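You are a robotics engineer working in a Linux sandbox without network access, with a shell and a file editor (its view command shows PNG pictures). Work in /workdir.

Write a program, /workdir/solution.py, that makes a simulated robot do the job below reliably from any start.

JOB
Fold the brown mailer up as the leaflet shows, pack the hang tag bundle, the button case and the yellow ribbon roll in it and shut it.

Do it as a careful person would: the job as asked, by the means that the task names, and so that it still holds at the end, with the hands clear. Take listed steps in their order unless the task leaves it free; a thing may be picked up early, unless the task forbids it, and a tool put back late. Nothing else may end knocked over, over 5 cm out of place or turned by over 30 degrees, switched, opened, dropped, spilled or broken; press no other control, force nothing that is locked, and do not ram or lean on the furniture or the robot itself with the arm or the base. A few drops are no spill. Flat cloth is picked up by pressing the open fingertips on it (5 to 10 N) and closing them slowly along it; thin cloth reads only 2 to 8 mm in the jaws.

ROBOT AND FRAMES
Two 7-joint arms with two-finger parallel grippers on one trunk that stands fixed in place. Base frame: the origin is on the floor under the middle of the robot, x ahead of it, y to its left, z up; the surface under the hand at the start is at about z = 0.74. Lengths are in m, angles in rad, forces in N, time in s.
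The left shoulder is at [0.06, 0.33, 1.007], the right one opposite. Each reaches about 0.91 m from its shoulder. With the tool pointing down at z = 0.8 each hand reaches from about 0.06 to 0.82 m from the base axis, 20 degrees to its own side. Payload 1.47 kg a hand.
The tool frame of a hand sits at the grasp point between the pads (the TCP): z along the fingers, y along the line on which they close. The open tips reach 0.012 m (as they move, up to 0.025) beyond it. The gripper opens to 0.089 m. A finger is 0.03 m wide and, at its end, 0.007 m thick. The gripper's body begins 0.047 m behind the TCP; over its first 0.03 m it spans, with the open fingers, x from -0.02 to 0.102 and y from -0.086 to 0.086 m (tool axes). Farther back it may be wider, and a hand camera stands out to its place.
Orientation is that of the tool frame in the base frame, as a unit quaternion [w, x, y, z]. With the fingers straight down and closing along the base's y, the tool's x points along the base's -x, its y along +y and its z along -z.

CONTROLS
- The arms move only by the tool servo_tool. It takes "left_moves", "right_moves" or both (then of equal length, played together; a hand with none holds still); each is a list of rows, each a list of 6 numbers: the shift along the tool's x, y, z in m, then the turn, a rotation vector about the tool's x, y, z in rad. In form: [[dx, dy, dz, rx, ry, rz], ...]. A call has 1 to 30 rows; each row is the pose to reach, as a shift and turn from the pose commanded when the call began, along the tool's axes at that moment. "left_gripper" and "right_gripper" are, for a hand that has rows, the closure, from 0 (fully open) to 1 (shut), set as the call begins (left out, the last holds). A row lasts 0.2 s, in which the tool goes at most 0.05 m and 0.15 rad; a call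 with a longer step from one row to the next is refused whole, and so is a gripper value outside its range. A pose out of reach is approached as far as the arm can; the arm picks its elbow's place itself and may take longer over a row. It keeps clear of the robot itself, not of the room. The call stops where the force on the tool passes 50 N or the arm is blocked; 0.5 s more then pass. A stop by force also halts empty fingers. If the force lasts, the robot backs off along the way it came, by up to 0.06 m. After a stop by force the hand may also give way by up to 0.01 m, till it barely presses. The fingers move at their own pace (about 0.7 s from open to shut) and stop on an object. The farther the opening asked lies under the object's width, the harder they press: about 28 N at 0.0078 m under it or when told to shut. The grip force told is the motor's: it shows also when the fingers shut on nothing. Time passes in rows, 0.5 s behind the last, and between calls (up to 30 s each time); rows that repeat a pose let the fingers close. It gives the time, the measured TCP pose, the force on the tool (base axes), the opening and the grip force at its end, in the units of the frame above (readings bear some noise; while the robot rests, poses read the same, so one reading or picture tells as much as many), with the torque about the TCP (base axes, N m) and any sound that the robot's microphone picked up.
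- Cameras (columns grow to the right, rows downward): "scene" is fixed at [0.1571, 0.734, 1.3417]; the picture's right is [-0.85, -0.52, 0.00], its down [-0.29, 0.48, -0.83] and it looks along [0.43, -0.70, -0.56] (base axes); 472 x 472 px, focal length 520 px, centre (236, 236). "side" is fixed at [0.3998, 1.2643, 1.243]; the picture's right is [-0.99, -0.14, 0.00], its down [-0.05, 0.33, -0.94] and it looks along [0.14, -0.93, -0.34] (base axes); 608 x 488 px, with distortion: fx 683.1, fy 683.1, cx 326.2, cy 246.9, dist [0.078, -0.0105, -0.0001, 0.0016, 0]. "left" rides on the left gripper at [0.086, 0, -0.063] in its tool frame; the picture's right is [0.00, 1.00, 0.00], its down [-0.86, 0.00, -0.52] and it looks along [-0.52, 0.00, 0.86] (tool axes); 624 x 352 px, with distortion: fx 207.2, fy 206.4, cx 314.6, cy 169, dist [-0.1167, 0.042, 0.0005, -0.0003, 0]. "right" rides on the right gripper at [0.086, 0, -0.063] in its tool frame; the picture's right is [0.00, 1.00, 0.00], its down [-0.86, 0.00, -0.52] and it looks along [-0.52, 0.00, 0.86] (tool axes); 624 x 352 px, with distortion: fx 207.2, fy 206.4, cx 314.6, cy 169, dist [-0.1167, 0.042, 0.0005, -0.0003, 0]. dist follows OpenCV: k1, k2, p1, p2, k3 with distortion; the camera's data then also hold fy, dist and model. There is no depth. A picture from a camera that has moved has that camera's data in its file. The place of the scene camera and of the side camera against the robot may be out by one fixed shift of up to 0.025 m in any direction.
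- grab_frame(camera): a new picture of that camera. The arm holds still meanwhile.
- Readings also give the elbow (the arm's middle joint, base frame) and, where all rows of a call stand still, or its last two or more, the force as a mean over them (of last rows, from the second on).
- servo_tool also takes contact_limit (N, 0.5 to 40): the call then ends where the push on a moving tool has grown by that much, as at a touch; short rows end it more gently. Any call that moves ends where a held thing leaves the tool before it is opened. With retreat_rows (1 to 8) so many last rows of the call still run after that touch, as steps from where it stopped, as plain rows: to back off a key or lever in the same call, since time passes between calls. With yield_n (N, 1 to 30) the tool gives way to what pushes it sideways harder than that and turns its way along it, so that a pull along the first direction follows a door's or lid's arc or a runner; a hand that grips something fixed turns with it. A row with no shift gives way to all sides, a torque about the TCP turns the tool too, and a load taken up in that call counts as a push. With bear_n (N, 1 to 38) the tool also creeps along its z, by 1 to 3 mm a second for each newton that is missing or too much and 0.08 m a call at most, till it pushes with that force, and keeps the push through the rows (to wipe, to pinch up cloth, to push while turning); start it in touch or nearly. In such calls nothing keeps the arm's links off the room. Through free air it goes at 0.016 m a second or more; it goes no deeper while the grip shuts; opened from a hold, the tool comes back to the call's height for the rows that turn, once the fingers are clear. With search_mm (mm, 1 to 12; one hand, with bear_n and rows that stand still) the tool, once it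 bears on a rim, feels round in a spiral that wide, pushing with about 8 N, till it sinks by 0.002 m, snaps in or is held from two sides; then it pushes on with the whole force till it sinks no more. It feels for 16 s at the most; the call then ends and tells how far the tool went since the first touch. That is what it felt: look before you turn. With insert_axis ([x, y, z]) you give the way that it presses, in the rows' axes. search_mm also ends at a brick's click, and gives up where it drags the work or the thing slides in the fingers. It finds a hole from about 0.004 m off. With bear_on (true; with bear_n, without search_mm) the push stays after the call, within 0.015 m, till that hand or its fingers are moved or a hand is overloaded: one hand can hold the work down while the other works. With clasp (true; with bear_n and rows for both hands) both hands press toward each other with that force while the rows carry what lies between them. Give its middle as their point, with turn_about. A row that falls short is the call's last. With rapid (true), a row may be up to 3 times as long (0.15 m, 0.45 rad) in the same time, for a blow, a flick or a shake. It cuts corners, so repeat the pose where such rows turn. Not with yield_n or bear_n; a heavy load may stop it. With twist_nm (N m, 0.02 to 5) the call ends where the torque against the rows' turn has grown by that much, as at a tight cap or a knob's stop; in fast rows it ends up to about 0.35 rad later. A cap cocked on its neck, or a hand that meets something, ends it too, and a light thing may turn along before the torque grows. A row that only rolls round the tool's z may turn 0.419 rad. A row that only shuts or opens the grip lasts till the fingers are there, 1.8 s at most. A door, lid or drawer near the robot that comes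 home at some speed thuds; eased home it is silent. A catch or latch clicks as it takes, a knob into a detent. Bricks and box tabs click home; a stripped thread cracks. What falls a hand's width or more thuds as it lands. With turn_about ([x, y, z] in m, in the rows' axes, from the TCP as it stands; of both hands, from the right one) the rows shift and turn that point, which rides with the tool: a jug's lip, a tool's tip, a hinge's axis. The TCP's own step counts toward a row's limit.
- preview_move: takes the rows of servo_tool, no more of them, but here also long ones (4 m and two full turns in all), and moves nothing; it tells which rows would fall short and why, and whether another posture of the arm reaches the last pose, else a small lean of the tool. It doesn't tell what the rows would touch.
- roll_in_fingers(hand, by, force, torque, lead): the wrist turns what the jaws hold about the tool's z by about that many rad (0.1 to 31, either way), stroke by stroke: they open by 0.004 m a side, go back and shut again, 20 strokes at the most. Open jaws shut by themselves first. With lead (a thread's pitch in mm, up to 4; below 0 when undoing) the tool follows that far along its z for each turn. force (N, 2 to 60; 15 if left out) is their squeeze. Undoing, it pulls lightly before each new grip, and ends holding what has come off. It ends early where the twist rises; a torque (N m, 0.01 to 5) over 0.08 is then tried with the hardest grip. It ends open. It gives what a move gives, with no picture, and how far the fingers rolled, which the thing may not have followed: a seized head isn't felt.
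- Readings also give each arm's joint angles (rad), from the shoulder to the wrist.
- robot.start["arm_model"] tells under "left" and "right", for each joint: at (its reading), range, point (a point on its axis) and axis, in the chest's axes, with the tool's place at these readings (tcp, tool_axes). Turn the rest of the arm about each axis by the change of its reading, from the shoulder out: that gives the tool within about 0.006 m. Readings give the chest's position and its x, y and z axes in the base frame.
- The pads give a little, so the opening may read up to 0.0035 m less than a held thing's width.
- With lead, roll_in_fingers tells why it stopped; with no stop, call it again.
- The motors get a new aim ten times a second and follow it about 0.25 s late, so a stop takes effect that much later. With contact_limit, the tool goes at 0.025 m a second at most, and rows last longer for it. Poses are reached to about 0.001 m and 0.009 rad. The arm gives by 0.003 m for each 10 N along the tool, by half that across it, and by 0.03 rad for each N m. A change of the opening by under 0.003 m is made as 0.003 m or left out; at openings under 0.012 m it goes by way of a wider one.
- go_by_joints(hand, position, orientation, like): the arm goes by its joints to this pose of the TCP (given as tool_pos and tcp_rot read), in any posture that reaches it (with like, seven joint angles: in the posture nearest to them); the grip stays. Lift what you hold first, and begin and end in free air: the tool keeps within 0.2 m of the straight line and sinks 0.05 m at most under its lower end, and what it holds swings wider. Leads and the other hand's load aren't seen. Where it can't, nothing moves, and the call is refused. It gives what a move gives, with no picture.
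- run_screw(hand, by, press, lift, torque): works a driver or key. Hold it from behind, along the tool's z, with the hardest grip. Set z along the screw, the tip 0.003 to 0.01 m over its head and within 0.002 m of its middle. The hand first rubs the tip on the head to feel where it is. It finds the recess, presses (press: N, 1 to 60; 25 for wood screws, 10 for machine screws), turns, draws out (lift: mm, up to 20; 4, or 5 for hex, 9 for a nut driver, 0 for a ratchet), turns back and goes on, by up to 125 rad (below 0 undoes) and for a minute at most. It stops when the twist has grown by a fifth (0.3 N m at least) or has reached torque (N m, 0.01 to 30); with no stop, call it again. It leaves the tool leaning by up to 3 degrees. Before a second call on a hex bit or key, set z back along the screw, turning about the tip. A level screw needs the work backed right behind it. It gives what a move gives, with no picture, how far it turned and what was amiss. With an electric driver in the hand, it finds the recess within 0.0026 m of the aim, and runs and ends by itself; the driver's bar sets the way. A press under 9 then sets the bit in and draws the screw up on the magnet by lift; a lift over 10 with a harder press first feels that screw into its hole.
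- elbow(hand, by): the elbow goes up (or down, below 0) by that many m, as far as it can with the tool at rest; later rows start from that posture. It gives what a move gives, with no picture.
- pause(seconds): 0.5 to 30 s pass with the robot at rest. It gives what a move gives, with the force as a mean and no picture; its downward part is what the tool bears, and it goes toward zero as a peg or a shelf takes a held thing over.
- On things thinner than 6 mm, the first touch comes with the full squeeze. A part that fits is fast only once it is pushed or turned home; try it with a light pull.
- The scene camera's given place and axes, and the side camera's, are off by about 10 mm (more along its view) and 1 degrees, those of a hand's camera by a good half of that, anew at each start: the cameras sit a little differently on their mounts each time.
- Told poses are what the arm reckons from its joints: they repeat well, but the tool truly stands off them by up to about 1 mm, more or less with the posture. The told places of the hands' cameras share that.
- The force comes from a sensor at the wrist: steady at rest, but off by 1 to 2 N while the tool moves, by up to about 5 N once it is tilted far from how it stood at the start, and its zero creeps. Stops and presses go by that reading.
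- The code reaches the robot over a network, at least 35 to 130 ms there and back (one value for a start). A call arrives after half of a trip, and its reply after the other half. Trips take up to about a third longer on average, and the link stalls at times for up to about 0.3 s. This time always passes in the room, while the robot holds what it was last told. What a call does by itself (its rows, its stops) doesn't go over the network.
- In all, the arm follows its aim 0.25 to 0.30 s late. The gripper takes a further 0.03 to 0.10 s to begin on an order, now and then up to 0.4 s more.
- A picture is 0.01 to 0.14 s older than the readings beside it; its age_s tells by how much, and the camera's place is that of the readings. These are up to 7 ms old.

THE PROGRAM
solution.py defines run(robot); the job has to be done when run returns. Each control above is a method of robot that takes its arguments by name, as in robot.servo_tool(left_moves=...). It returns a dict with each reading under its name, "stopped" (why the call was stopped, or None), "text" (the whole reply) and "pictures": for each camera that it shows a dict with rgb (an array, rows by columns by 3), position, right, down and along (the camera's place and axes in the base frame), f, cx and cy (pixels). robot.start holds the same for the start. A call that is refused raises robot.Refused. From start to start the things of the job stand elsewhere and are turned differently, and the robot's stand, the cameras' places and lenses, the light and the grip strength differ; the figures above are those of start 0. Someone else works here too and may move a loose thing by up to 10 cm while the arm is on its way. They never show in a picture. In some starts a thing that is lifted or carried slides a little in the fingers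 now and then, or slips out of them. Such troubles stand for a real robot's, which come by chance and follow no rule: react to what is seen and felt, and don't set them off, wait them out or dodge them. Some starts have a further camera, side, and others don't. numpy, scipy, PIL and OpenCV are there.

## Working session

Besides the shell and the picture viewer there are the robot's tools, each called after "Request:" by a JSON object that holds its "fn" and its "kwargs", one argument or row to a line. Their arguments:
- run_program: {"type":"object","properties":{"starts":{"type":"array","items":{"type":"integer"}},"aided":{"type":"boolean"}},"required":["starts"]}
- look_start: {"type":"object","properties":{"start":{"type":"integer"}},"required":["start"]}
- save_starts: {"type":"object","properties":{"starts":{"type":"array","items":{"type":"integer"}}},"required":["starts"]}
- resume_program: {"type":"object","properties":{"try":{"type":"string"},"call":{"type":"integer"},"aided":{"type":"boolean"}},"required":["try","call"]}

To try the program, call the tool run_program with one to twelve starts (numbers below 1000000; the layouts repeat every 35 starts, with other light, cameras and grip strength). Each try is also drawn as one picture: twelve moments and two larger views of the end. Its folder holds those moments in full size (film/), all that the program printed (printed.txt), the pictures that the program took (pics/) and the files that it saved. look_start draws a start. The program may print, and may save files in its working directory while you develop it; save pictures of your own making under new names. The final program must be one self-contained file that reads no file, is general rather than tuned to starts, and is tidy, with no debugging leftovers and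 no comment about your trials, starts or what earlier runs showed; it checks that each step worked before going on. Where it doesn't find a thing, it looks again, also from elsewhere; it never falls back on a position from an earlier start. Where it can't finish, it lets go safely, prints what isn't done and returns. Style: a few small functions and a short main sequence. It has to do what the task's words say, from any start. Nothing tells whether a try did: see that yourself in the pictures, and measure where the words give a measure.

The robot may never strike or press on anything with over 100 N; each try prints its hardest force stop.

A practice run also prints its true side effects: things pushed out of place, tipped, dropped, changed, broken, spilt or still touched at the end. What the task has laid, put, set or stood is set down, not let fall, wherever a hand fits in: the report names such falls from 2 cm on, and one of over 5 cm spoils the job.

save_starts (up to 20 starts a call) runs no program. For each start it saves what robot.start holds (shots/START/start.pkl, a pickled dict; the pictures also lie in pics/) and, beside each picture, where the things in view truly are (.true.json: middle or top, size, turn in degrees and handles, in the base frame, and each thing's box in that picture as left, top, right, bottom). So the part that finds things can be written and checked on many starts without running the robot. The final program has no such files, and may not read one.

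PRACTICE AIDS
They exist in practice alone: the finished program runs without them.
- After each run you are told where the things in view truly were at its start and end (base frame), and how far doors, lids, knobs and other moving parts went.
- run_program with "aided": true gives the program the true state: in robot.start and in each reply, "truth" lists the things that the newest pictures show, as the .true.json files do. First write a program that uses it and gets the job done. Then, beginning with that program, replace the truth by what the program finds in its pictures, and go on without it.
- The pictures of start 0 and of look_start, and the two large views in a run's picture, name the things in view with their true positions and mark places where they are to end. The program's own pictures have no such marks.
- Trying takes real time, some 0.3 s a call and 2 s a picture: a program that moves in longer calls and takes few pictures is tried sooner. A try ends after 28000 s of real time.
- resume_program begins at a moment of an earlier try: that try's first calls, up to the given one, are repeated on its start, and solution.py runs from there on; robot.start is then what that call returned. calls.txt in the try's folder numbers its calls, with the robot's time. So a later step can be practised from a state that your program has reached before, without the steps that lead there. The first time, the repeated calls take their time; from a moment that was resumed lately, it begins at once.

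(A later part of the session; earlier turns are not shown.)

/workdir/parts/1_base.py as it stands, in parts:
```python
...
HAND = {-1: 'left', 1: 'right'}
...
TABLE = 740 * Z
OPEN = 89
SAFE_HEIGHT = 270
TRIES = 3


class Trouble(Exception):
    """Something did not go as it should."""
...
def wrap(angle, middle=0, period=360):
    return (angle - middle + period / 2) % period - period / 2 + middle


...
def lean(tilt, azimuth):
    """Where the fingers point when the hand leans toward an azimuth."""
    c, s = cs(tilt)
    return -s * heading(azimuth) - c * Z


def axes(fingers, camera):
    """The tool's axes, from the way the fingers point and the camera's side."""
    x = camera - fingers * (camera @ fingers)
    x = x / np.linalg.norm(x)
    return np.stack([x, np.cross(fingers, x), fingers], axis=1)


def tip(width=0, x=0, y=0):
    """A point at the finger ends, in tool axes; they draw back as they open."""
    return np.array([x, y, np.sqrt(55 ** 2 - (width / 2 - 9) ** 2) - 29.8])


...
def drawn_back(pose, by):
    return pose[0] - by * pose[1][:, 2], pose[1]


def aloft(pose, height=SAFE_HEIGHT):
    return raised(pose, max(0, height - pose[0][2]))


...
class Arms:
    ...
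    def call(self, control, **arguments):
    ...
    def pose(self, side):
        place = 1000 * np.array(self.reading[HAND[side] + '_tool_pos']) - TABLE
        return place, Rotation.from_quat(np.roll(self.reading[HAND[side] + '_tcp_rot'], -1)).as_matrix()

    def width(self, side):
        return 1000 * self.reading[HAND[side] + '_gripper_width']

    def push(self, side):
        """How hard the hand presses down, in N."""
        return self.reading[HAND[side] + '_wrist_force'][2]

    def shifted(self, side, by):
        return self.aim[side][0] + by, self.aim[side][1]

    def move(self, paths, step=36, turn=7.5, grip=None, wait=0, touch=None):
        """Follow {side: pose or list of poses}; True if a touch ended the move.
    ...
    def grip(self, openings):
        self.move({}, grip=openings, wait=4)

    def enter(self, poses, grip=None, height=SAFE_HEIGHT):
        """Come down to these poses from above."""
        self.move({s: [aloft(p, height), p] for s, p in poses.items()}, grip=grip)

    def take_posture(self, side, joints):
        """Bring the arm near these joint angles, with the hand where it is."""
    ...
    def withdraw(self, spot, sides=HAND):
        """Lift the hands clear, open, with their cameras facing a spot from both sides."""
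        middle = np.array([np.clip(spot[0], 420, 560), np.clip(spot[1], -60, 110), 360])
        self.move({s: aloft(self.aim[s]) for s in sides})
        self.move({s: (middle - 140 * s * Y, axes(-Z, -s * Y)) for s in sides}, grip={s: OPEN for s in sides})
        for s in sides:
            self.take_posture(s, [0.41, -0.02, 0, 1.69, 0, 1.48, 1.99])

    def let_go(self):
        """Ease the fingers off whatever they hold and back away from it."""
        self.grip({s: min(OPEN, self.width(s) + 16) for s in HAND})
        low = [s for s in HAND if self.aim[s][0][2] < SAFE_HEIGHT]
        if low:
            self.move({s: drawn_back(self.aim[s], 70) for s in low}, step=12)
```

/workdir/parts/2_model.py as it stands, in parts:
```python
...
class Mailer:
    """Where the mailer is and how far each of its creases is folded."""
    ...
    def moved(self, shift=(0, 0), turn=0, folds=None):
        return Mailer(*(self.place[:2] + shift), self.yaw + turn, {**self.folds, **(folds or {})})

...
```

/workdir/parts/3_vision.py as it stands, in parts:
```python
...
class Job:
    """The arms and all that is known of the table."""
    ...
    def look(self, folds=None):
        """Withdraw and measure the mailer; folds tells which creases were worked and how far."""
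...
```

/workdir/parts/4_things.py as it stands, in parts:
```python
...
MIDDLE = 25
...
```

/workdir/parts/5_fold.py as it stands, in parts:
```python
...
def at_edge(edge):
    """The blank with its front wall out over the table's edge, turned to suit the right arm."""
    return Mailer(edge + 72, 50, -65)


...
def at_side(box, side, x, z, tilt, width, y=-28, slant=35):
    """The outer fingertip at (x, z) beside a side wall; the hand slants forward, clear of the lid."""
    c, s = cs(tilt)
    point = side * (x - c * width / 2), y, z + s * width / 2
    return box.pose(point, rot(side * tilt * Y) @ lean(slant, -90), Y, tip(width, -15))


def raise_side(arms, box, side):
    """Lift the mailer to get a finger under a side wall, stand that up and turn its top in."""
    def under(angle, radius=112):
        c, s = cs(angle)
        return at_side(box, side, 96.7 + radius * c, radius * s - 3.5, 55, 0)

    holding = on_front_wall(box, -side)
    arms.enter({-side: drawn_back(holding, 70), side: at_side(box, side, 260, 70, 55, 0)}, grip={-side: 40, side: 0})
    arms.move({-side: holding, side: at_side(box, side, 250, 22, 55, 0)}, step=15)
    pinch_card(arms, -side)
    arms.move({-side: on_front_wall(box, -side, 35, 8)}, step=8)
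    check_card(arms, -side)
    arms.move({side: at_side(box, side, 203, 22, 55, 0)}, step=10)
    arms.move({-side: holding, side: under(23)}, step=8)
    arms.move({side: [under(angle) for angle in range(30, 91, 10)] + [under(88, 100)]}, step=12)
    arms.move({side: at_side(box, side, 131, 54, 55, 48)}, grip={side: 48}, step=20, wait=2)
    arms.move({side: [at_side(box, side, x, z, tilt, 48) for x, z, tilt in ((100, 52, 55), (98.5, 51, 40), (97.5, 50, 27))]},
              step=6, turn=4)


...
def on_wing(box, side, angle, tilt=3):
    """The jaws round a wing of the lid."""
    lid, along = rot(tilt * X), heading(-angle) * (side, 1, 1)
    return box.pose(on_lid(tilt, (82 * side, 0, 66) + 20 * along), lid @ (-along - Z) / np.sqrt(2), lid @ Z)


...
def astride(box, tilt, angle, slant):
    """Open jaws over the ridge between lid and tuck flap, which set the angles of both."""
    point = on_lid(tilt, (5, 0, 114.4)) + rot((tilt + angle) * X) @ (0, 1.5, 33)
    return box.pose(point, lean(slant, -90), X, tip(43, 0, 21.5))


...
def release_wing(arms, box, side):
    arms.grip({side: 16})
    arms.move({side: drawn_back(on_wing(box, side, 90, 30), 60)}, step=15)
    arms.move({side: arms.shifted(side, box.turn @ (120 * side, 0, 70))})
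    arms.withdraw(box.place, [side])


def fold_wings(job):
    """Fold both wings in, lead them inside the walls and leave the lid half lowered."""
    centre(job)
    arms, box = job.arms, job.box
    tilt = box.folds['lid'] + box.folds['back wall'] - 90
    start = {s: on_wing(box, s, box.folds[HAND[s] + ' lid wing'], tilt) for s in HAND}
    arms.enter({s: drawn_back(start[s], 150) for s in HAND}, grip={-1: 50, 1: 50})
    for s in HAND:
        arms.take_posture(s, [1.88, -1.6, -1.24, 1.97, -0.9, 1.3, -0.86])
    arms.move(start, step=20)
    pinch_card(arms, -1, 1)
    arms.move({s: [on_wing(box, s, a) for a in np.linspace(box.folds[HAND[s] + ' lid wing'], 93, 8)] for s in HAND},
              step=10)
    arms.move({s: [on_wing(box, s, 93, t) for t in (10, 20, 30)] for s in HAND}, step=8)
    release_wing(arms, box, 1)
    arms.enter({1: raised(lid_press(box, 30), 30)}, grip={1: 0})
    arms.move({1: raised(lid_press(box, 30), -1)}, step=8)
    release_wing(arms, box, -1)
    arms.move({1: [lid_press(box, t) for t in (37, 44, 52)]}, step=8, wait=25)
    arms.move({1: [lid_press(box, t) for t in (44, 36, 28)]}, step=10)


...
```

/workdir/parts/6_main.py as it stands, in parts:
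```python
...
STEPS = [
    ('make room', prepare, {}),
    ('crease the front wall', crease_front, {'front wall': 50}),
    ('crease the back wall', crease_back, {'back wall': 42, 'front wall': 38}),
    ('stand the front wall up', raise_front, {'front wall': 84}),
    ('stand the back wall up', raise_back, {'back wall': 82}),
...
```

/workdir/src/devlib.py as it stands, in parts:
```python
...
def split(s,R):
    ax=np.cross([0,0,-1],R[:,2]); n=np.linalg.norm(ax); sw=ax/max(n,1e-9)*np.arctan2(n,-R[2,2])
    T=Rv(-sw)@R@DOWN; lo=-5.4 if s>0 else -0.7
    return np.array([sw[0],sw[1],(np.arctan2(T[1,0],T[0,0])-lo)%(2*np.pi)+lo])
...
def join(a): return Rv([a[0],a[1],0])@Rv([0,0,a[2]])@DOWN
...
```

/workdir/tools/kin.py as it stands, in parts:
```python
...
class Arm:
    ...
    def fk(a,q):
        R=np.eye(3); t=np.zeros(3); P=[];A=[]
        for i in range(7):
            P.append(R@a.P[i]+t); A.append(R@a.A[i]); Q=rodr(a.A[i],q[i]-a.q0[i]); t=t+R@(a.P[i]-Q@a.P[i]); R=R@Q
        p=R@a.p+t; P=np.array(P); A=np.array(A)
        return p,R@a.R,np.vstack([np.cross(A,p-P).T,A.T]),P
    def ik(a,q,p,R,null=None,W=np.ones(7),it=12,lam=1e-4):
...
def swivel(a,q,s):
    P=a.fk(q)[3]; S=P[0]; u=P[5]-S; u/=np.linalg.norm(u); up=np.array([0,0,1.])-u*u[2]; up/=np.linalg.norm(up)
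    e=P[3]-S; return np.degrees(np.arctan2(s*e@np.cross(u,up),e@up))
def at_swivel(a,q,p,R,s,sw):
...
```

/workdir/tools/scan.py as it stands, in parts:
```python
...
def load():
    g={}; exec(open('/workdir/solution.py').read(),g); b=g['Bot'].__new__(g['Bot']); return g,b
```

```bash
cd /workdir && cat > tools/mock.py <<'E'
"""Kinematic mock of the robot: least-norm IK along the rows."""
import sys,glob,pickle,numpy as np
sys.path.insert(0,'/workdir/tools')
from kin import Arm,rodr,swivel,at_swivel
exec(''.join(open(f).read() for f in sorted(glob.glob('/workdir/parts/[0-9]_*.py'))),globals())
np.set_printoptions(precision=2,suppress=True,linewidth=200)
class Mock:
    class Refused(Exception): pass
    def __init__(m,start=33):
        m.start=pickle.load(open(f'/workdir/shots/{start}/start.pkl','rb'))
        m.A={h:Arm(m.start['arm_model'][h]) for h in('left','right')}; m.q={h:np.array(m.start[h+'_joint angles']) for h in m.A}
        m.cmd={h:m.A[h].fk(m.q[h])[:2] for h in m.A}; m.trace=[]; m.rows=0; m.w={h:.089 for h in m.A}; m.gbj=0
        m.start={**m.start,**m.rd()}
    def rd(m):
        r=dict(stopped=None,text='',heard=None)
        for h in m.A:
            p,R=m.cmd[h]; r[h+'_tool_pos']=p; r[h+'_tcp_rot']=np.roll(Rotation.from_matrix(R).as_quat(),1); r[h+'_joint angles']=m.q[h]; r[h+'_gripper_width']=m.w[h]; r[h+'_wrist_force']=np.zeros(3)
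        return r
    def where(m):
        f=sys._getframe(1)
        while f.f_code.co_name in('where','servo_tool','go_by_joints','call','play','move','grip','enter','take_posture','<dictcomp>','press_down','pinch_card'): f=f.f_back
        return f'{f.f_code.co_name}:{f.f_lineno}'
    def servo_tool(m,**k):
        w=m.where()
        for h in m.A:
            if h+'_moves' not in k: continue
            p0,R0=m.cmd[h]; last=None
            for row in k[h+'_moves']:
                if row==last: continue
                last=row; p,R=p0+R0@row[:3],R0@Rotation.from_rotvec(row[3:]).as_matrix(); q0=m.q[h]
                m.q[h],e=m.A[h].ik(q0,p,R); m.trace.append((w,h,m.q[h],e,np.abs(m.q[h]-q0).max()))
            m.cmd[h]=p,R
        m.rows+=len(k.get('left_moves') or k['right_moves'])+2.5+.6
        r=m.rd()
        if k.get('contact_limit')==3.5: r['stopped']='as was asked'
        if 'press_side_home' in w: r['heard']='click'
        return r
    def go_by_joints(m,hand,position,orientation,like):
        p,R=np.array(position),Rotation.from_quat(np.roll(orientation,-1)).as_matrix(); q=np.array(like,float)
        for i in range(4): q,e=m.A[hand].ik(q,p,R,it=60,null=lambda q:0.5*(like-q))
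        m.trace.append((m.where()+'G',hand,q,e,0)); m.q[hand]=q; m.cmd[hand]=p,R; m.rows+=12; m.gbj+=1
        return m.rd()
def check_card(*a): pass
def check_held(*a): pass
def _look(self,folds=None):
    self.arms.withdraw(self.box.place); self.box=self.box.moved(folds=folds)
Job.look=_look
def state(k,edge=315,dx=0,dy=0,dyaw=0):
    f={}
    for s in STEPS[:k]: f.update(s[2])
    b=at_edge(edge) if k<5 else Mailer(max(490,edge+85),MIDDLE,-90)
    return b.moved((dx,dy),dyaw,f)
def step(k,edge=315,fn=None,**kw):
    m=Mock(); job=Job(m); job.edge=edge; job.box=state(k,edge,**kw); job.arms.withdraw(job.box.place); m.trace=[]; m.rows=0
    (fn or STEPS[k][1])(job); job.look(STEPS[k][2]); return m
def show(m,hands=('left','right')):
    for h in hands:
        T=[t for t in m.trace if t[1]==h]
        for i,t in enumerate(T):
            if i+1==len(T) or T[i+1][0]!=t[0]:
                S=[u for u in T if u[0]==t[0]]
                print(h[0],t[0].ljust(22),t[2],f'sw{swivel(m.A[h],t[2],1 if h=="right" else -1):.0f} dq{max(u[4] for u in S):.2f}','ERR%.3f'%max(u[3] for u in S) if max(u[3] for u in S)>1e-3 else '')
def margin(m,h):
    T=[t for t in m.trace if t[1]==h]; lim=m.A[h].lim
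    if not T: return '-'
    M=np.array([np.minimum(t[2]-lim[:,0],lim[:,1]-t[2]) for t in T]); i,j=np.unravel_index(M.argmin(),M.shape); k=np.argmax([t[4] for t in T])
    return f"{h[0]}: j{j+1} {M.min():.2f}@{T[i][0]} dq{T[k][4]:.2f}@{T[k][0]}"+(' ERR%.3f'%max(t[3] for t in T) if max(t[3] for t in T)>1e-3 else '')
if __name__=='__main__':
    m=step(int(sys.argv[1]),*map(int,sys.argv[2:])); show(m); print(m.rows*.2,'s',m.A['left'].lim.T)
E
python3 tools/mock.py 7
```

```text
l raise_side:936         [ 0.48 -0.04 -0.09  2.49  0.7   0.65  1.4 ] sw0 dq0.07 
l raise_side:937         [ 0.53  0.17 -0.03  2.45  0.93  0.49  1.24] sw-0 dq0.05 
l raise_side:938         [ 0.53  0.17 -0.03  2.45  0.93  0.49  1.24] sw-0 dq0.00 
l raise_side:939         [ 0.46  0.09 -0.05  2.47  1.07  0.61  1.07] sw-0 dq0.05 
l raise_side:942         [ 0.52  0.17 -0.03  2.45  0.93  0.49  1.24] sw-0 dq0.05 
l roll_side:977          [ 0.52  0.17 -0.03  2.45  0.93  0.49  1.24] sw-0 dq0.00 
l roll_side:978          [ 0.49 -0.04 -0.1   2.49  0.7   0.64  1.4 ] sw0 dq0.12 
l roll_side:979          [ 0.26  0.55 -0.18  1.59  1.09  1.22 -0.45] sw-5 dq0.11 
l roll_side:980          [ 0.33  0.36 -0.18  1.73  0.81  1.38 -0.54] sw-4 dq0.04 
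l roll_side:984          [ 0.06  0.48 -0.28  1.65  0.98  1.46 -0.61] sw-8 dq0.06 
l withdraw:225           [ 0.06  0.42 -0.29  1.56  0.95  1.55 -0.5 ] sw-7 dq0.03 
l withdraw:226           [ 0.54 -0.06 -0.17  1.72 -0.01  1.47  1.94] sw1 dq0.13 
r raise_side:936         [ 1.39 -1.2  -1.75  2.87  0.39 -0.23 -0.73] sw69 dq0.15 
r raise_side:937         [ 1.49 -1.35 -1.93  2.82  0.31 -0.33 -0.85] sw77 dq0.04 
r raise_side:941         [ 1.66 -1.47 -1.94  2.83  0.3  -0.54 -0.82] sw84 dq0.04 
r raise_side:942         [ 1.66 -1.43 -1.87  2.85  0.34 -0.54 -0.78] sw82 dq0.02 
r raise_side:943         [ 2.09 -1.41 -1.68  2.8   0.43 -0.88 -0.55] sw81 dq0.05 
r raise_side:944         [ 2.03 -1.46 -1.77  2.81  0.35 -0.85 -0.6 ] sw84 dq0.04 
r raise_side:945         [ 2.61 -1.11 -1.7   2.55  0.91 -1.12 -0.66] sw63 dq0.07 
r tuck_in_side:951       [ 3.05 -1.1  -1.87  2.05  1.39 -1.28 -1.14] sw59 dq0.05 ERR0.014
r tuck_in_side:953       [ 3.   -1.1  -1.87  2.12  1.37 -1.27 -1.12] sw58 dq0.02 
r tuck_in_side:954       [ 3.   -1.1  -1.87  2.12  1.37 -1.27 -1.12] sw58 dq0.00 
r tuck_in_side:955       [ 3.01 -1.11 -1.89  2.12  1.34 -1.26 -1.1 ] sw58 dq0.01 
r tuck_in_side:956       [ 3.01 -1.11 -1.89  2.12  1.34 -1.26 -1.1 ] sw58 dq0.00 
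r press_side_home:963    [ 2.93 -0.99 -1.69  2.17  1.53 -1.34 -1.16] sw57 dq0.07 
r press_side_home:964    [ 2.96 -1.07 -1.76  1.96  1.54 -1.3  -1.35] sw60 dq0.03 
r press_side_home:965    [ 2.97 -1.09 -1.79  1.97  1.51 -1.28 -1.32] sw60 dq0.01 
r press_side_home:966    [ 2.88 -0.98 -1.63  2.17  1.61 -1.34 -1.21] sw57 dq0.12 
r withdraw:225           [ 2.83 -0.88 -1.37  1.9   1.85 -1.54 -1.48] sw59 dq0.09 
r withdraw:226           [ 3.05 -0.82 -2.01  0.7   2.33 -1.66 -0.79] sw52 dq0.10 ERR0.248
r withdraw:228G          [ 0.44  0.01  0.03  1.64 -0.    1.48  2.03] sw0 dq0.00 
69.22000000000001 s [[-3.05 -2.02 -3.05 -0.05 -3.05 -1.66 -3.05]
 [ 3.05  2.06  3.05  3.16  3.05  3.11  3.05]]
```

```bash
cd /workdir && grep -B1 go_by runs/050_start33/calls.txt runs/047_start33/calls.txt | head -30; python3 - <<'E'
p='parts/1_base.py'; s=open(p).read()
s=s.replace("self.take_posture(s, [0.41, -0.02, 0, 1.69, 0, 1.48, 1.99])","self.take_posture(s, WATCH_POSTURE)")
s=s.replace("TRIES = 3\n","TRIES = 3\nWATCH_POSTURE = [0.41, -0.02, 0, 1.69, 0, 1.48, 1.99]\n")
open(p,'w').write(s)
E
cat > tools/scan2.py <<'E'
import mock; from mock import *
m=Mock(); a=m.A['right']; p=(np.array([490,25-140,360])+TABLE)/1e3; R=axes(-Z,-Y)
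for sw in map(int,sys.argv[1].split(',')):
    q=at_swivel(a,np.array([-1.1,.3,1.5,1.69,0,1.48,1.99]),p,R,1,sw); mock.WATCH_POSTURE=q; print('swivel',sw,q)
    for k in (1,2,3,4,5,6,7,8,10,11,12):
        for e in ((265,465) if k<5 else (315,)):
            m=step(k,e); m.trace=[t for t in m.trace if 'withdraw' not in t[0] or k==11 and 0]
            print(' ',k,e,margin(m,'left'),'|',margin(m,'right'))
E
cd tools; python3 scan2.py 20,45
```

```text
runs/050_start33/calls.txt-6 13.5 s servo_tool
runs/050_start33/calls.txt:7 14.7 s go_by_joints
runs/050_start33/calls.txt:8 15.8 s go_by_joints
--
runs/050_start33/calls.txt-66 119.0 s servo_tool
runs/050_start33/calls.txt:67 120.0 s go_by_joints
--
runs/050_start33/calls.txt-101 196.9 s servo_tool
runs/050_start33/calls.txt:102 200.2 s go_by_joints
--
runs/050_start33/calls.txt-171 368.4 s servo_tool
runs/050_start33/calls.txt:172 370.2 s go_by_joints
--
runs/050_start33/calls.txt-195 427.7 s servo_tool
runs/050_start33/calls.txt:196 429.5 s go_by_joints
--
runs/047_start33/calls.txt-55 149.1 s servo_tool
runs/047_start33/calls.txt:56 151.7 s go_by_joints
runs/047_start33/calls.txt:57 152.8 s go_by_joints
--
runs/047_start33/calls.txt-64 167.4 s servo_tool
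runs/047_start33/calls.txt:65 168.3 s go_by_joints
--
runs/047_start33/calls.txt-85 219.8 s servo_tool
runs/047_start33/calls.txt:86 220.9 s go_by_joints
runs/047_start33/calls.txt:87 221.7 s go_by_joints
--
runs/047_start33/calls.txt-107 272.8 s servo_tool
runs/047_start33/calls.txt:108 273.6 s go_by_joints
runs/047_start33/calls.txt:109 274.8 s go_by_joints
swivel 20 [-0.95  0.27  1.61  1.63 -0.27  1.52  2.24]
  1 265 l: j7 0.24@crease_front:835 dq0.17@crease_front:835 | r: j4 0.40@crease_front:841 dq0.16@crease_front:835
  1 465 l: j7 0.36@crease_front:835 dq0.10@crease_front:835 | r: j4 0.64@crease_front:841 dq0.12@crease_front:835
  2 265 l: j2 0.00@crease_back:855 dq0.12@crease_back:855 | r: j7 0.56@crease_back:855 dq0.31@crease_back:860
  2 465 l: j2 0.59@crease_back:863 dq0.13@crease_back:855 | r: j7 0.65@crease_back:857 dq0.10@crease_back:860
  3 265 l: j7 0.24@raise_front:869 dq0.11@raise_front:869 | r: j4 0.35@raise_front:869 dq0.28@raise_front:869
  3 465 l: j7 0.36@raise_front:869 dq0.07@raise_front:869 | r: j4 0.57@raise_front:869 dq0.16@raise_front:869
  4 265 l: j2 0.00@raise_back:882 dq0.12@raise_back:880 | r: j7 0.59@raise_back:880 dq0.10@raise_back:880
  4 465 l: j2 0.61@raise_back:880 dq0.12@raise_back:880 | r: j7 0.74@raise_back:880 dq0.08@raise_back:880
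  5 315 l: j7 0.78@fold_ears:908 dq0.11@fold_ears:906 | r: j4 0.22@fold_ears:911 dq0.38@fold_ears:913
  6 315 l: j4 0.28@fold_ears:911 dq0.23@fold_ears:911 | r: j7 0.78@fold_ears:908 dq0.12@fold_ears:906
  7 315 l: j2 0.58@roll_side:980 dq0.19@roll_side:979 | r: j2 0.00@raise_side:944 dq0.28@raise_side:937
  8 315 l: j2 0.00@raise_side:944 dq0.12@raise_side:937 | r: j4 0.67@raise_side:940 dq0.21@roll_side:994
  10 315 l: j4 0.65@fold_tuck:1037 dq0.14@fold_tuck:1038 | r: j2 0.00@fold_tuck:1034 dq0.21@fold_tuck:1034 ERR0.047
  11 315 l: j4 0.00@release_wing:1044 dq0.25@release_wing:1044 ERR0.020 | r: j4 0.06@release_wing:1044 dq0.22@release_wing:1044
  12 315 - | r: j7 0.00@shut:1077 dq0.17@shut:1074 ERR0.121
swivel 45 [-0.85  0.58  1.76  1.61 -0.57  1.64  2.47]
  1 265 l: j7 0.03@crease_front:835 dq0.12@crease_front:835 | r: j4 0.38@crease_front:841 dq0.14@crease_front:835
  1 465 l: j7 0.26@crease_front:835 dq0.10@crease_front:835 | r: j4 0.61@crease_front:841 dq0.11@crease_front:835
  2 265 l: j2 0.00@crease_back:855 dq0.13@crease_back:855 | r: j7 0.16@crease_back:861 dq0.13@crease_back:860
  2 465 l: j2 0.26@crease_back:863 dq0.11@crease_back:855 | r: j7 0.56@crease_back:857 dq0.09@crease_back:860
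  3 265 l: j7 0.03@raise_front:869 dq0.08@raise_front:869 | r: j4 0.35@raise_front:869 dq0.24@raise_front:869
  3 465 l: j7 0.26@raise_front:869 dq0.07@raise_front:869 | r: j4 0.54@raise_front:869 dq0.13@raise_front:869
  4 265 l: j2 0.00@raise_back:880 dq0.14@raise_back:880 | r: j7 0.45@raise_back:880 dq0.09@raise_back:880
  4 465 l: j2 0.28@raise_back:880 dq0.11@raise_back:880 | r: j7 0.63@raise_back:880 dq0.08@raise_back:880
  5 315 l: j7 0.57@fold_ears:908 dq0.08@fold_ears:906 | r: j2 0.22@fold_ears:912 dq0.14@fold_ears:913
  6 315 l: j2 0.16@fold_ears:912 dq0.13@fold_ears:913 | r: j7 0.49@fold_ears:908 dq0.09@fold_ears:906
  7 315 l: j7 0.38@raise_side:938 dq0.13@roll_side:979 | r: j2 0.00@raise_side:944 dq0.13@raise_side:937
  8 315 l: j2 0.00@raise_side:937 dq0.13@raise_side:937 | r: j7 0.32@raise_side:939 dq0.14@roll_side:994
  10 315 l: j7 0.38@fold_tuck:1032 dq0.11@fold_tuck:1038 | r: j2 0.00@fold_tuck:1034 dq0.22@fold_tuck:1034 ERR0.048
  11 315 l: j4 0.00@release_wing:1044 dq0.25@release_wing:1044 ERR0.020 | r: j4 0.06@release_wing:1044 dq0.22@release_wing:1044
  12 315 - | r: j7 0.00@shut:1077 dq0.17@shut:1077 ERR0.124
```

```bash
cd /workdir/tools; cat > scan3.py <<'E'
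import mock; from mock import *
def elb(m,h):
    T=[t for t in m.trace if t[1]==h]
    if not T: return ''
    E=np.array([m.A[h].fk(t[2])[3][3] for t in T])*1e3-TABLE
    return f' elb z{E[:,2].min():.0f} y{np.abs(E[:,1]).min():.0f}'
if __name__=='__main__':
  for k in map(int,sys.argv[1].split(',')):
    for e,dx,dy,dw in (((265,0,0,0),(365,0,0,0),(465,0,0,0)) if k<5 else ((315,-20,20,5),(315,15,-20,-5),(465,0,0,0))):
        m=step(k,e,dx=dx,dy=dy,dyaw=dw); W=[t for t in m.trace if 'withdraw' in t[0] and t[3]>1e-3]; m.trace=[t for t in m.trace if 'withdraw' not in t[0]]
        print(k,e,margin(m,'left'),elb(m,'left'),'|',margin(m,'right'),elb(m,'right'),'W!'+W[0][1] if W else '',f'{m.rows*.2:.0f}s')
E
python3 scan3.py 1,2,3,4,5,6,7,8,10,11,12
```

```text
1 265 l: j7 0.64@crease_front:835 dq0.10@crease_front:835  elb z535 y269 | r: j4 0.33@crease_front:835 dq0.29@crease_front:835  elb z532 y241  34s
1 365 l: j7 0.68@crease_front:835 dq0.09@crease_front:835  elb z500 y275 | r: j4 0.42@crease_front:835 dq0.34@crease_front:835  elb z533 y234  34s
1 465 l: j7 0.76@crease_front:835 dq0.10@crease_front:835  elb z445 y233 | r: j4 0.58@crease_front:835 dq0.34@crease_front:835  elb z514 y226  34s
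2 265 l: j4 0.33@crease_back:862 dq0.15@crease_back:855  elb z398 y353 | r: j4 0.56@crease_back:857 dq0.16@crease_back:860  elb z536 y244  37s
2 365 l: j4 0.76@crease_back:863 dq0.18@crease_back:855  elb z492 y268 | r: j4 0.79@crease_back:857 dq0.12@crease_back:860  elb z515 y243  37s
2 465 l: j4 1.13@crease_back:863 dq0.17@crease_back:855  elb z445 y300 | r: j7 1.03@crease_back:855 dq0.10@crease_back:860  elb z481 y233  37s
3 265 l: j7 0.64@raise_front:869 dq0.07@raise_front:869  elb z535 y269 | r: j4 0.31@raise_front:869 dq0.26@raise_front:869  elb z517 y245  42s
3 365 l: j7 0.68@raise_front:869 dq0.07@raise_front:869  elb z500 y275 | r: j4 0.38@raise_front:869 dq0.30@raise_front:869  elb z524 y244  42s
3 465 l: j7 0.76@raise_front:869 dq0.07@raise_front:869  elb z445 y233 | r: j4 0.55@raise_front:869 dq0.38@raise_front:869  elb z494 y259  42s
4 265 l: j4 0.32@raise_back:883 dq0.15@raise_back:880  elb z403 y353 | r: j4 0.72@raise_back:881 dq0.09@raise_back:880  elb z537 y271  40s
4 365 l: j4 0.62@raise_back:883 dq0.18@raise_back:880  elb z498 y275 | r: j7 0.97@raise_back:880 dq0.08@raise_back:880  elb z504 y266  40s
4 465 l: j4 0.94@raise_back:883 dq0.17@raise_back:880  elb z450 y284 | r: j7 1.06@raise_back:880 dq0.08@raise_back:880  elb z452 y271  40s
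5 315 l: j4 0.80@fold_ears:908 dq0.09@fold_ears:906  elb z529 y298 | r: j4 0.33@fold_ears:911 dq0.15@fold_ears:913  elb z447 y226  66s
5 315 l: j4 0.81@fold_ears:908 dq0.08@fold_ears:906  elb z528 y285 | r: j4 0.33@fold_ears:911 dq0.15@fold_ears:913  elb z447 y226  66s
5 465 l: j4 1.04@fold_ears:908 dq0.08@fold_ears:906  elb z506 y275 | r: j4 0.44@fold_ears:911 dq0.22@fold_ears:913  elb z400 y242  54s
6 315 l: j4 0.28@fold_ears:911 dq0.15@fold_ears:913  elb z450 y255 | r: j7 0.66@centre:775 dq0.09@centre:772  elb z520 y230  66s
6 315 l: j4 0.28@fold_ears:911 dq0.15@fold_ears:911  elb z449 y246 | r: j7 0.62@centre:773 dq0.09@centre:772  elb z519 y233  66s
6 465 l: j4 0.40@fold_ears:911 dq0.12@fold_ears:906  elb z405 y254 | r: j4 1.06@fold_ears:908 dq0.08@fold_ears:906  elb z502 y281  54s
7 315 l: j4 0.67@roll_side:979 dq0.11@roll_side:980  elb z490 y285 | r: j1 0.00@tuck_in_side:952 dq0.15@raise_side:937 ERR0.012  elb z274 y230 W!right 81s
7 315 l: j4 0.67@roll_side:979 dq0.13@roll_side:979  elb z488 y278 | r: j1 0.00@tuck_in_side:952 dq0.15@raise_side:937 ERR0.011  elb z274 y233 W!right 81s
7 465 l: j4 0.88@raise_side:937 dq0.11@roll_side:980  elb z442 y264 | r: j5 0.51@press_side_home:967 dq0.20@raise_side:937  elb z469 y162 W!right 72s
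8 315 l: j1 0.17@tuck_in_side:952 dq0.14@raise_side:937  elb z266 y323 | r: j7 0.66@centre:775 dq0.11@roll_side:994  elb z520 y230 W!left 67s
8 315 l: j1 0.06@tuck_in_side:952 dq0.14@raise_side:937  elb z312 y315 | r: j7 0.62@centre:773 dq0.11@roll_side:994  elb z519 y233 W!left 67s
8 465 l: j6 0.14@press_side_home:967 dq0.17@raise_side:937  elb z205 y303 | r: j4 0.93@roll_side:994 dq0.09@roll_side:994  elb z524 y264 W!left 55s
10 315 l: j4 0.66@fold_tuck:1038 dq0.09@fold_tuck:1031  elb z547 y285 | r: j4 0.58@fold_tuck:1037 dq0.13@fold_tuck:1034  elb z503 y230  46s
10 315 l: j4 0.66@fold_tuck:1038 dq0.09@fold_tuck:1031  elb z547 y278 | r: j4 0.58@fold_tuck:1037 dq0.13@fold_tuck:1034  elb z503 y233  46s
10 465 l: j4 0.87@fold_tuck:1038 dq0.09@fold_tuck:1031  elb z531 y264 | r: j4 0.79@fold_tuck:1037 dq0.13@fold_tuck:1034  elb z481 y291  34s
11 315 l: j4 0.00@release_wing:1044 dq0.25@release_wing:1044 ERR0.020  elb z242 y317 | r: j4 0.06@release_wing:1044 dq0.22@release_wing:1044  elb z253 y230  86s
11 315 l: j4 0.00@release_wing:1044 dq0.25@release_wing:1044 ERR0.020  elb z242 y320 | r: j4 0.06@release_wing:1044 dq0.22@release_wing:1044  elb z253 y233  86s
11 465 l: j4 0.18@release_wing:1044 dq0.25@release_wing:1044  elb z247 y295 | r: j4 0.24@release_wing:1044 dq0.21@release_wing:1044  elb z254 y265  72s
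12 315 -  | r: j7 0.00@shut:1077 dq0.16@shut:1079 ERR0.023  elb z526 y241  30s
12 315 -  | r: j7 0.00@shut:1077 dq0.15@shut:1079 ERR0.059  elb z526 y244  30s
12 465 -  | r: j7 0.14@shut:1077 dq0.15@shut:1079  elb z499 y226  30s
```

```bash
cd /workdir/tools; python3 mock.py 12 | head -12; python3 mock.py 11 | grep "^r"; python3 mock.py 7 465 | grep "^r"
```

```text
l withdraw:226           [ 0.39 -0.06 -0.02  1.72 -0.    1.47  1.94] sw0 dq0.00 
l withdraw:227           [ 0.39 -0.06 -0.02  1.72 -0.    1.47  1.94] sw0 dq0.00 
r shut:1074              [ 0.57  0.28  0.13  1.72 -0.04  1.14  2.29] sw2 dq0.07 
r shut:1077              [ 0.89  0.21 -0.1   2.28 -0.84  0.44  3.05] sw-1 dq0.08 ERR0.039
r shut:1078              [ 0.91  0.08 -0.09  2.26 -0.68  0.57  2.93] sw-0 dq0.03 ERR0.015
r shut:1079              [0.61 0.16 0.04 2.09 0.23 0.78 0.49] sw0 dq0.15 
r shut:1080              [0.61 0.27 0.06 2.18 0.27 0.58 0.45] sw1 dq0.02 
r withdraw:226           [0.61 0.02 0.03 1.93 0.19 1.07 0.56] sw0 dq0.08 
r withdraw:227           [ 0.53  0.02 -0.06  1.64  0.    1.48  2.03] sw-0 dq0.11 
30.179999999999996 s [[-3.05 -2.02 -3.05 -0.05 -3.05 -1.66 -3.05]
 [ 3.05  2.06  3.05  3.16  3.05  3.11  3.05]]
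r fold_wings:1054        [ 0.13  0.17 -0.21  1.9   0.85  1.32 -1.95] sw-2 dq0.13 
r fold_wings:1056G       [ 1.98 -1.55 -1.27  1.9  -0.86  1.33 -0.79] sw99 dq0.00 
r fold_wings:1057        [ 2.12 -1.63 -1.5   2.   -1.08  1.04 -0.68] sw95 dq0.04 
r fold_wings:1058        [ 2.12 -1.63 -1.5   2.   -1.08  1.04 -0.68] sw95 dq0.00 
r fold_wings:1059        [ 2.45 -1.28 -1.47  2.42 -2.12  1.61  1.81] sw75 dq0.12 
r fold_wings:1061        [ 2.65 -1.12 -1.79  2.62 -2.58  1.88  2.24] sw62 dq0.09 
r release_wing:1042      [ 2.65 -1.12 -1.79  2.62 -2.58  1.88  2.24] sw62 dq0.00 
r release_wing:1043      [ 2.66 -1.11 -1.68  2.76 -2.49  2.    2.25] sw64 dq0.03 
r release_wing:1044      [ 1.75 -1.22 -1.25  3.1  -2.52  1.6   1.93] sw65 dq0.22 
r withdraw:226           [ 1.72 -1.36 -0.97  3.05 -2.26  1.6   1.75] sw67 dq0.16 
r withdraw:227           [ 2.54 -1.1  -1.07  1.55 -1.05  2.02  2.76] sw87 dq0.13 
r withdraw:229G          [ 0.44  0.01  0.03  1.64 -0.    1.48  2.03] sw0 dq0.00 
r fold_wings:1063        [0.47 0.18 0.14 1.88 0.18 0.97 0.51] sw2 dq0.11 
r fold_wings:1064        [0.47 0.21 0.14 1.94 0.18 0.89 0.5 ] sw2 dq0.02 
r fold_wings:1066        [0.49 0.16 0.16 2.08 0.2  0.78 0.51] sw2 dq0.03 
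r fold_wings:1067        [0.47 0.21 0.14 1.92 0.18 0.9  0.5 ] sw2 dq0.03 
r withdraw:226           [0.46 0.15 0.14 1.77 0.17 1.11 0.53] sw1 dq0.16 
r withdraw:227           [ 0.45  0.01  0.02  1.64 -0.    1.48  2.03] sw0 dq0.13 
r raise_side:937         [ 0.79  0.32 -0.95  2.55  1.95  1.13 -1.42] sw-15 dq0.20 
r raise_side:938         [ 0.72  0.52 -0.85  2.52  2.09  1.26 -1.49] sw-22 dq0.04 
r raise_side:942         [ 0.82  0.49 -0.79  2.53  2.21  1.17 -1.49] sw-20 dq0.02 
r raise_side:943         [ 0.85  0.41 -0.82  2.54  2.18  1.11 -1.47] sw-17 dq0.02 
r raise_side:944         [ 1.08  0.2  -0.75  2.48  2.33  0.76 -1.43] sw-8 dq0.04 
r raise_side:945         [ 1.04  0.29 -0.76  2.5   2.33  0.86 -1.44] sw-11 dq0.05 
r raise_side:946         [ 1.28  0.37 -0.68  2.23  2.41  0.19 -1.49] sw-13 dq0.08 
r tuck_in_side:952       [ 0.75  0.65  0.03  1.73  2.39 -0.53 -1.76] sw1 dq0.08 
r tuck_in_side:954       [ 0.75  0.62 -0.    1.79  2.38 -0.48 -1.75] sw-0 dq0.02 
r tuck_in_side:955       [ 0.75  0.62 -0.    1.79  2.38 -0.48 -1.75] sw-0 dq0.00 
r tuck_in_side:956       [ 0.77  0.64 -0.02  1.8   2.37 -0.46 -1.72] sw-1 dq0.01 
r tuck_in_side:957       [ 0.77  0.64 -0.02  1.8   2.37 -0.46 -1.72] sw-1 dq0.00 
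r press_side_home:964    [ 0.71  0.44  0.08  1.85  2.45 -0.61 -1.83] sw2 dq0.07 
r press_side_home:965    [ 0.55  0.62  0.17  1.59  2.54 -0.68 -2.04] sw6 dq0.04 
r press_side_home:966    [ 0.57  0.64  0.15  1.6   2.52 -0.65 -2.01] sw5 dq0.01 
r press_side_home:967    [ 0.62  0.41  0.15  1.84  2.54 -0.65 -1.95] sw4 dq0.14 
r withdraw:226           [ 0.5   0.3   0.26  1.56  2.71 -1.   -2.22] sw5 dq0.09 
r withdraw:227           [ 0.27  1.04  1.72  0.38  1.69 -1.66 -0.87] sw-86 dq1.07 ERR0.310
r withdraw:229G          [ 0.41  0.22  0.    1.39 -0.    1.53  1.98] sw0 dq0.00 
```

```bash
cd /workdir && python3 - <<'E'
p='parts/1_base.py'; s=open(p).read()
a=s.index("    def enter(self"); b=s.index("    def let_go(self)")
s=s[:a]+'''    def enter(self, poses, grip=None, postures=None):
        """Come down to these poses from above; postures is {side: joint angles} to start from."""
        for s, joints in (postures or {}).items():
            self.swing(s, aloft(poses[s], SAFE_HEIGHT + 50), joints)
        self.move({s: [aloft(p), p] for s, p in poses.items()}, grip=grip)

    def swing(self, side, pose, joints):
        """Go to a pose by the joints, ending near these joint angles."""
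        reply = self.call('go_by_joints', hand=HAND[side], position=((pose[0] + TABLE) / 1000).tolist(),
                          orientation=np.roll(Rotation.from_matrix(pose[1]).as_quat(), 1).tolist(), like=joints)
        self.aim[side] = self.pose(side) if reply['stopped'] else pose
        if reply['stopped']:
            raise Trouble(f'a swing of the arm was cut short: {reply["stopped"]}')

    def withdraw(self, spot, sides=HAND):
        """Lift the hands clear, open, with their cameras facing a spot from both sides."""
        middle = np.array([np.clip(spot[0], 420, 560), np.clip(spot[1], -60, 110), 360])
        poses = {s: (middle - 140 * s * Y, axes(-Z, -s * Y)) for s in sides}
        with suppress(Trouble):
            self.move({s: [aloft(self.aim[s]), aloft(self.aim[s], 350) if self.is_twisted(s) else poses[s]]
                       for s in sides})
        for s in sides:
            off_posture = np.abs(self.joints(s) - WATCH_POSTURE)[[0, 2, 4]].max() > 0.3
            if off_posture or np.linalg.norm(self.aim[s][0] - poses[s][0]) > 1:
                self.swing(s, poses[s], WATCH_POSTURE)
        if min(self.width(s) for s in sides) < OPEN - 3:
            self.grip(dict.fromkeys(sides, OPEN))

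'''+s[b:]
s=s.replace('''    def push(self, side):
        """How hard the hand presses down, in N."""
        return self.reading[HAND[side] + '_wrist_force'][2]
''','''    def joints(self, side):
        return np.array(self.reading[HAND[side] + '_joint angles'])

    def is_twisted(self, side):
        """Whether the wrist is bent the other way than when the hand hangs down."""
        return abs(self.joints(side)[4]) > 1.6 or self.joints(side)[5] < 0
''')
open(p,'w').write(s)
p='parts/5_fold.py'; s=open(p).read()
s=s.replace('''    arms.enter({s: drawn_back(start[s], 150) for s in HAND}, grip={-1: 50, 1: 50})
    for s in HAND:
        arms.take_posture(s, [1.88, -1.6, -1.24, 1.97, -0.9, 1.3, -0.86])
''','''    arms.enter({s: drawn_back(start[s], 150) for s in HAND}, {-1: 50, 1: 50}, dict.fromkeys(HAND, WING_POSTURE))
''')
s=s.replace("return box.pose(point, lean(slant, -90), X, tip(43, 0, 21.5))","return box.pose(point, lean(slant, -90), -X, tip(43, 0, -21.5))")
s=s.replace('''    arms.move({side: arms.shifted(side, box.turn @ (120 * side, 0, 70))})
''','''    arms.move({side: [arms.shifted(side, box.turn @ (55 * side, 0, 0)),
                      box.pose((200 * side, -20, 220), lean(35, -90), Y)]})
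''')
s=s.replace('''    arms.enter({-side: drawn_back(holding, 70), side: at_side(box, side, 260, 70, 55, 0)}, grip={-side: 40, side: 0})
''','''    arms.enter({-side: drawn_back(holding, 70), side: at_side(box, side, 260, 70, 55, 0)},
               {-side: 40, side: 0}, {side: SIDE_POSTURE})
''')
open(p,'w').write(s)
p='parts/1_base.py'; s=open(p).read()
s=s.replace("1.48, 1.99]\n","1.48, 1.99]\nSIDE_POSTURE = [-1.5, 1.0, 1.4, 2.8, 0.4, 0, -0.7]\nWING_POSTURE = [1.88, -1.6, -1.24, 1.97, -0.9, 1.3, -0.86]\n",1)
open(p,'w').write(s)
E
cd tools; cat > scan4.py <<'E'
import mock; from mock import *; from scan3 import elb
m=Mock(); a=m.A['right']; what=sys.argv[1]; k={'SIDE':7,'WING':11}[what]; b=state(k).moved((20,0))
p,R=aloft(at_side(b,1,260,70,55,0) if k==7 else drawn_back(on_wing(b,1,0,0),150),320); p=(p+TABLE)/1e3
for sw in map(int,sys.argv[2].split(',')):
    q0=at_swivel(a,np.array([-1.1,.6,1.5,2.2,0.5,1,-1]),p,R,1,sw)
    for sh,wr in product((0,1),(0,1)):
        q=q0.copy()
        if sh: q[:3]=q[0]+np.pi,-q[1],q[2]+np.pi
        if wr: q[4:]=q[4]+np.pi,-q[5],q[6]+np.pi
        q[[0,2,4,6]]=wrap(q[[0,2,4,6]],0,2*np.pi)
        if (q<a.lim[:,0]+.2).any() or (q>a.lim[:,1]-.2).any(): continue
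        setattr(mock,what+'_POSTURE',q); out=[]
        for e,dx,dy,dw in ((315,-15,-15,5),(315,10,15,-5),(465,0,0,0)):
            m=step(k,e,dx=dx,dy=dy,dyaw=dw); m.trace=[t for t in m.trace if 'withdraw' not in t[0]]; out.append(margin(m,'right')+elb(m,'right'))
        if not all('ERR' in o for o in out): print(sw,q,*out,sep=' | ')
E
python3 scan4.py SIDE -40,-20,0,20,40,60 | sed 's/r: //g;s/raise_side/rs/g;s/tuck_in_side/ti/g;s/press_side_home/ph/g'; python3 scan3.py 11,12
```

```text
-40 | [ 0.09 -0.56 -0.21  2.61  1.22  0.78 -0.6 ] | j5 0.00@ti:963 dq0.32@ti:963 ERR0.016 elb z498 y153 | j5 0.00@rs:957 dq0.36@rs:957 ERR0.086 elb z467 y116 | j5 0.00@ph:976 dq0.14@ph:978 elb z462 y136
-40 | [ 0.09 -0.56 -0.21  2.61 -1.92 -0.78  2.54] | j6 0.36@rs:949 dq0.34@ti:963 elb z429 y126 | j6 0.21@rs:949 dq0.33@ti:963 elb z430 y94 | j6 0.42@rs:949 dq0.26@ph:978 elb z428 y142
-20 | [ 0.09 -0.56 -0.21  2.61  1.22  0.78 -0.6 ] | j5 0.00@ti:963 dq0.32@ti:963 ERR0.016 elb z498 y153 | j5 0.00@rs:957 dq0.36@rs:957 ERR0.086 elb z467 y116 | j5 0.00@ph:976 dq0.14@ph:978 elb z462 y136
-20 | [ 0.09 -0.56 -0.21  2.61 -1.92 -0.78  2.54] | j6 0.36@rs:949 dq0.34@ti:963 elb z429 y126 | j6 0.21@rs:949 dq0.33@ti:963 elb z430 y94 | j6 0.42@rs:949 dq0.26@ph:978 elb z428 y142
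0 | [ 0.09 -0.56 -0.21  2.61  1.22  0.78 -0.6 ] | j5 0.00@ti:963 dq0.32@ti:963 ERR0.016 elb z498 y153 | j5 0.00@rs:957 dq0.36@rs:957 ERR0.086 elb z467 y116 | j5 0.00@ph:976 dq0.14@ph:978 elb z462 y136
0 | [ 0.09 -0.56 -0.21  2.61 -1.92 -0.78  2.54] | j6 0.36@rs:949 dq0.34@ti:963 elb z429 y126 | j6 0.21@rs:949 dq0.33@ti:963 elb z430 y94 | j6 0.42@rs:949 dq0.26@ph:978 elb z428 y142
20 | [-2.72  0.64  2.67  2.63  1.06  0.61 -0.5 ] | j5 0.01@ph:977 dq0.22@rs:947 elb z499 y154 | j5 0.00@rs:957 dq0.25@rs:947 ERR0.009 elb z467 y116 | j3 0.00@ph:975 dq0.14@ph:978 elb z468 y152
20 | [-2.72  0.64  2.67  2.63 -2.08 -0.61  2.64] | j1 0.00@rs:947 dq0.31@ph:975 elb z410 y168 | j6 0.00@rs:949 dq0.28@rs:947 ERR0.002 elb z399 y130 | j1 0.00@rs:949 dq0.25@ph:978 elb z415 y152
20 | [ 0.43 -0.64 -0.47  2.63  1.06  0.61 -0.5 ] | j5 0.01@ph:977 dq0.22@rs:947 elb z499 y154 | j5 0.00@rs:957 dq0.25@rs:947 ERR0.009 elb z467 y116 | j5 0.37@ph:978 dq0.14@ph:978 elb z468 y152
20 | [ 0.43 -0.64 -0.47  2.63 -2.08 -0.61  2.64] | j6 0.20@rs:949 dq0.30@ph:975 elb z414 y164 | j6 0.00@rs:949 dq0.28@rs:947 ERR0.002 elb z399 y130 | j6 0.28@rs:949 dq0.25@ph:978 elb z416 y152
40 | [-2.34  0.84  2.36  2.69  0.59  0.38 -0.18] | j4 0.32@rs:955 dq0.13@rs:947 elb z277 y314 | j6 0.11@ph:978 dq0.19@rs:947 elb z234 y284 | j6 0.42@ph:978 dq0.15@ph:978 elb z273 y284
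40 | [ 0.8  -0.84 -0.79  2.69  0.59  0.38 -0.18] | j1 0.08@ti:963 dq0.13@rs:947 elb z277 y314 | j1 0.00@ti:963 dq0.19@rs:947 ERR0.056 elb z234 y297 | j1 0.00@ti:963 dq0.15@ph:978 ERR0.015 elb z273 y284
60 | [-2.13  1.08  2.09  2.72 -0.21  0.32  0.4 ] | j4 0.28@rs:955 dq0.14@ph:975 elb z334 y247 | j4 0.14@rs:947 dq0.19@rs:947 elb z327 y241 | j4 0.44@rs:947 dq0.17@ti:963 elb z334 y217
11 315 l: j4 0.18@release_wing:1055 dq0.26@release_wing:1055  elb z242 y317 | r: j4 0.24@release_wing:1055 dq0.21@release_wing:1055  elb z254 y230  70s
11 315 l: j4 0.18@release_wing:1055 dq0.26@release_wing:1055  elb z242 y317 | r: j4 0.24@release_wing:1055 dq0.21@release_wing:1055  elb z254 y233  70s
11 465 l: j5 0.23@release_wing:1055 dq0.22@release_wing:1055  elb z247 y299 | r: j4 0.38@release_wing:1055 dq0.19@release_wing:1055  elb z255 y265  56s
12 315 -  | r: j4 0.87@shut:1088 dq0.12@shut:1084  elb z526 y248  35s
12 315 -  | r: j4 0.91@shut:1088 dq0.12@shut:1084  elb z525 y255  34s
12 465 -  | r: j4 1.04@shut:1088 dq0.11@shut:1084  elb z495 y247  34s
```

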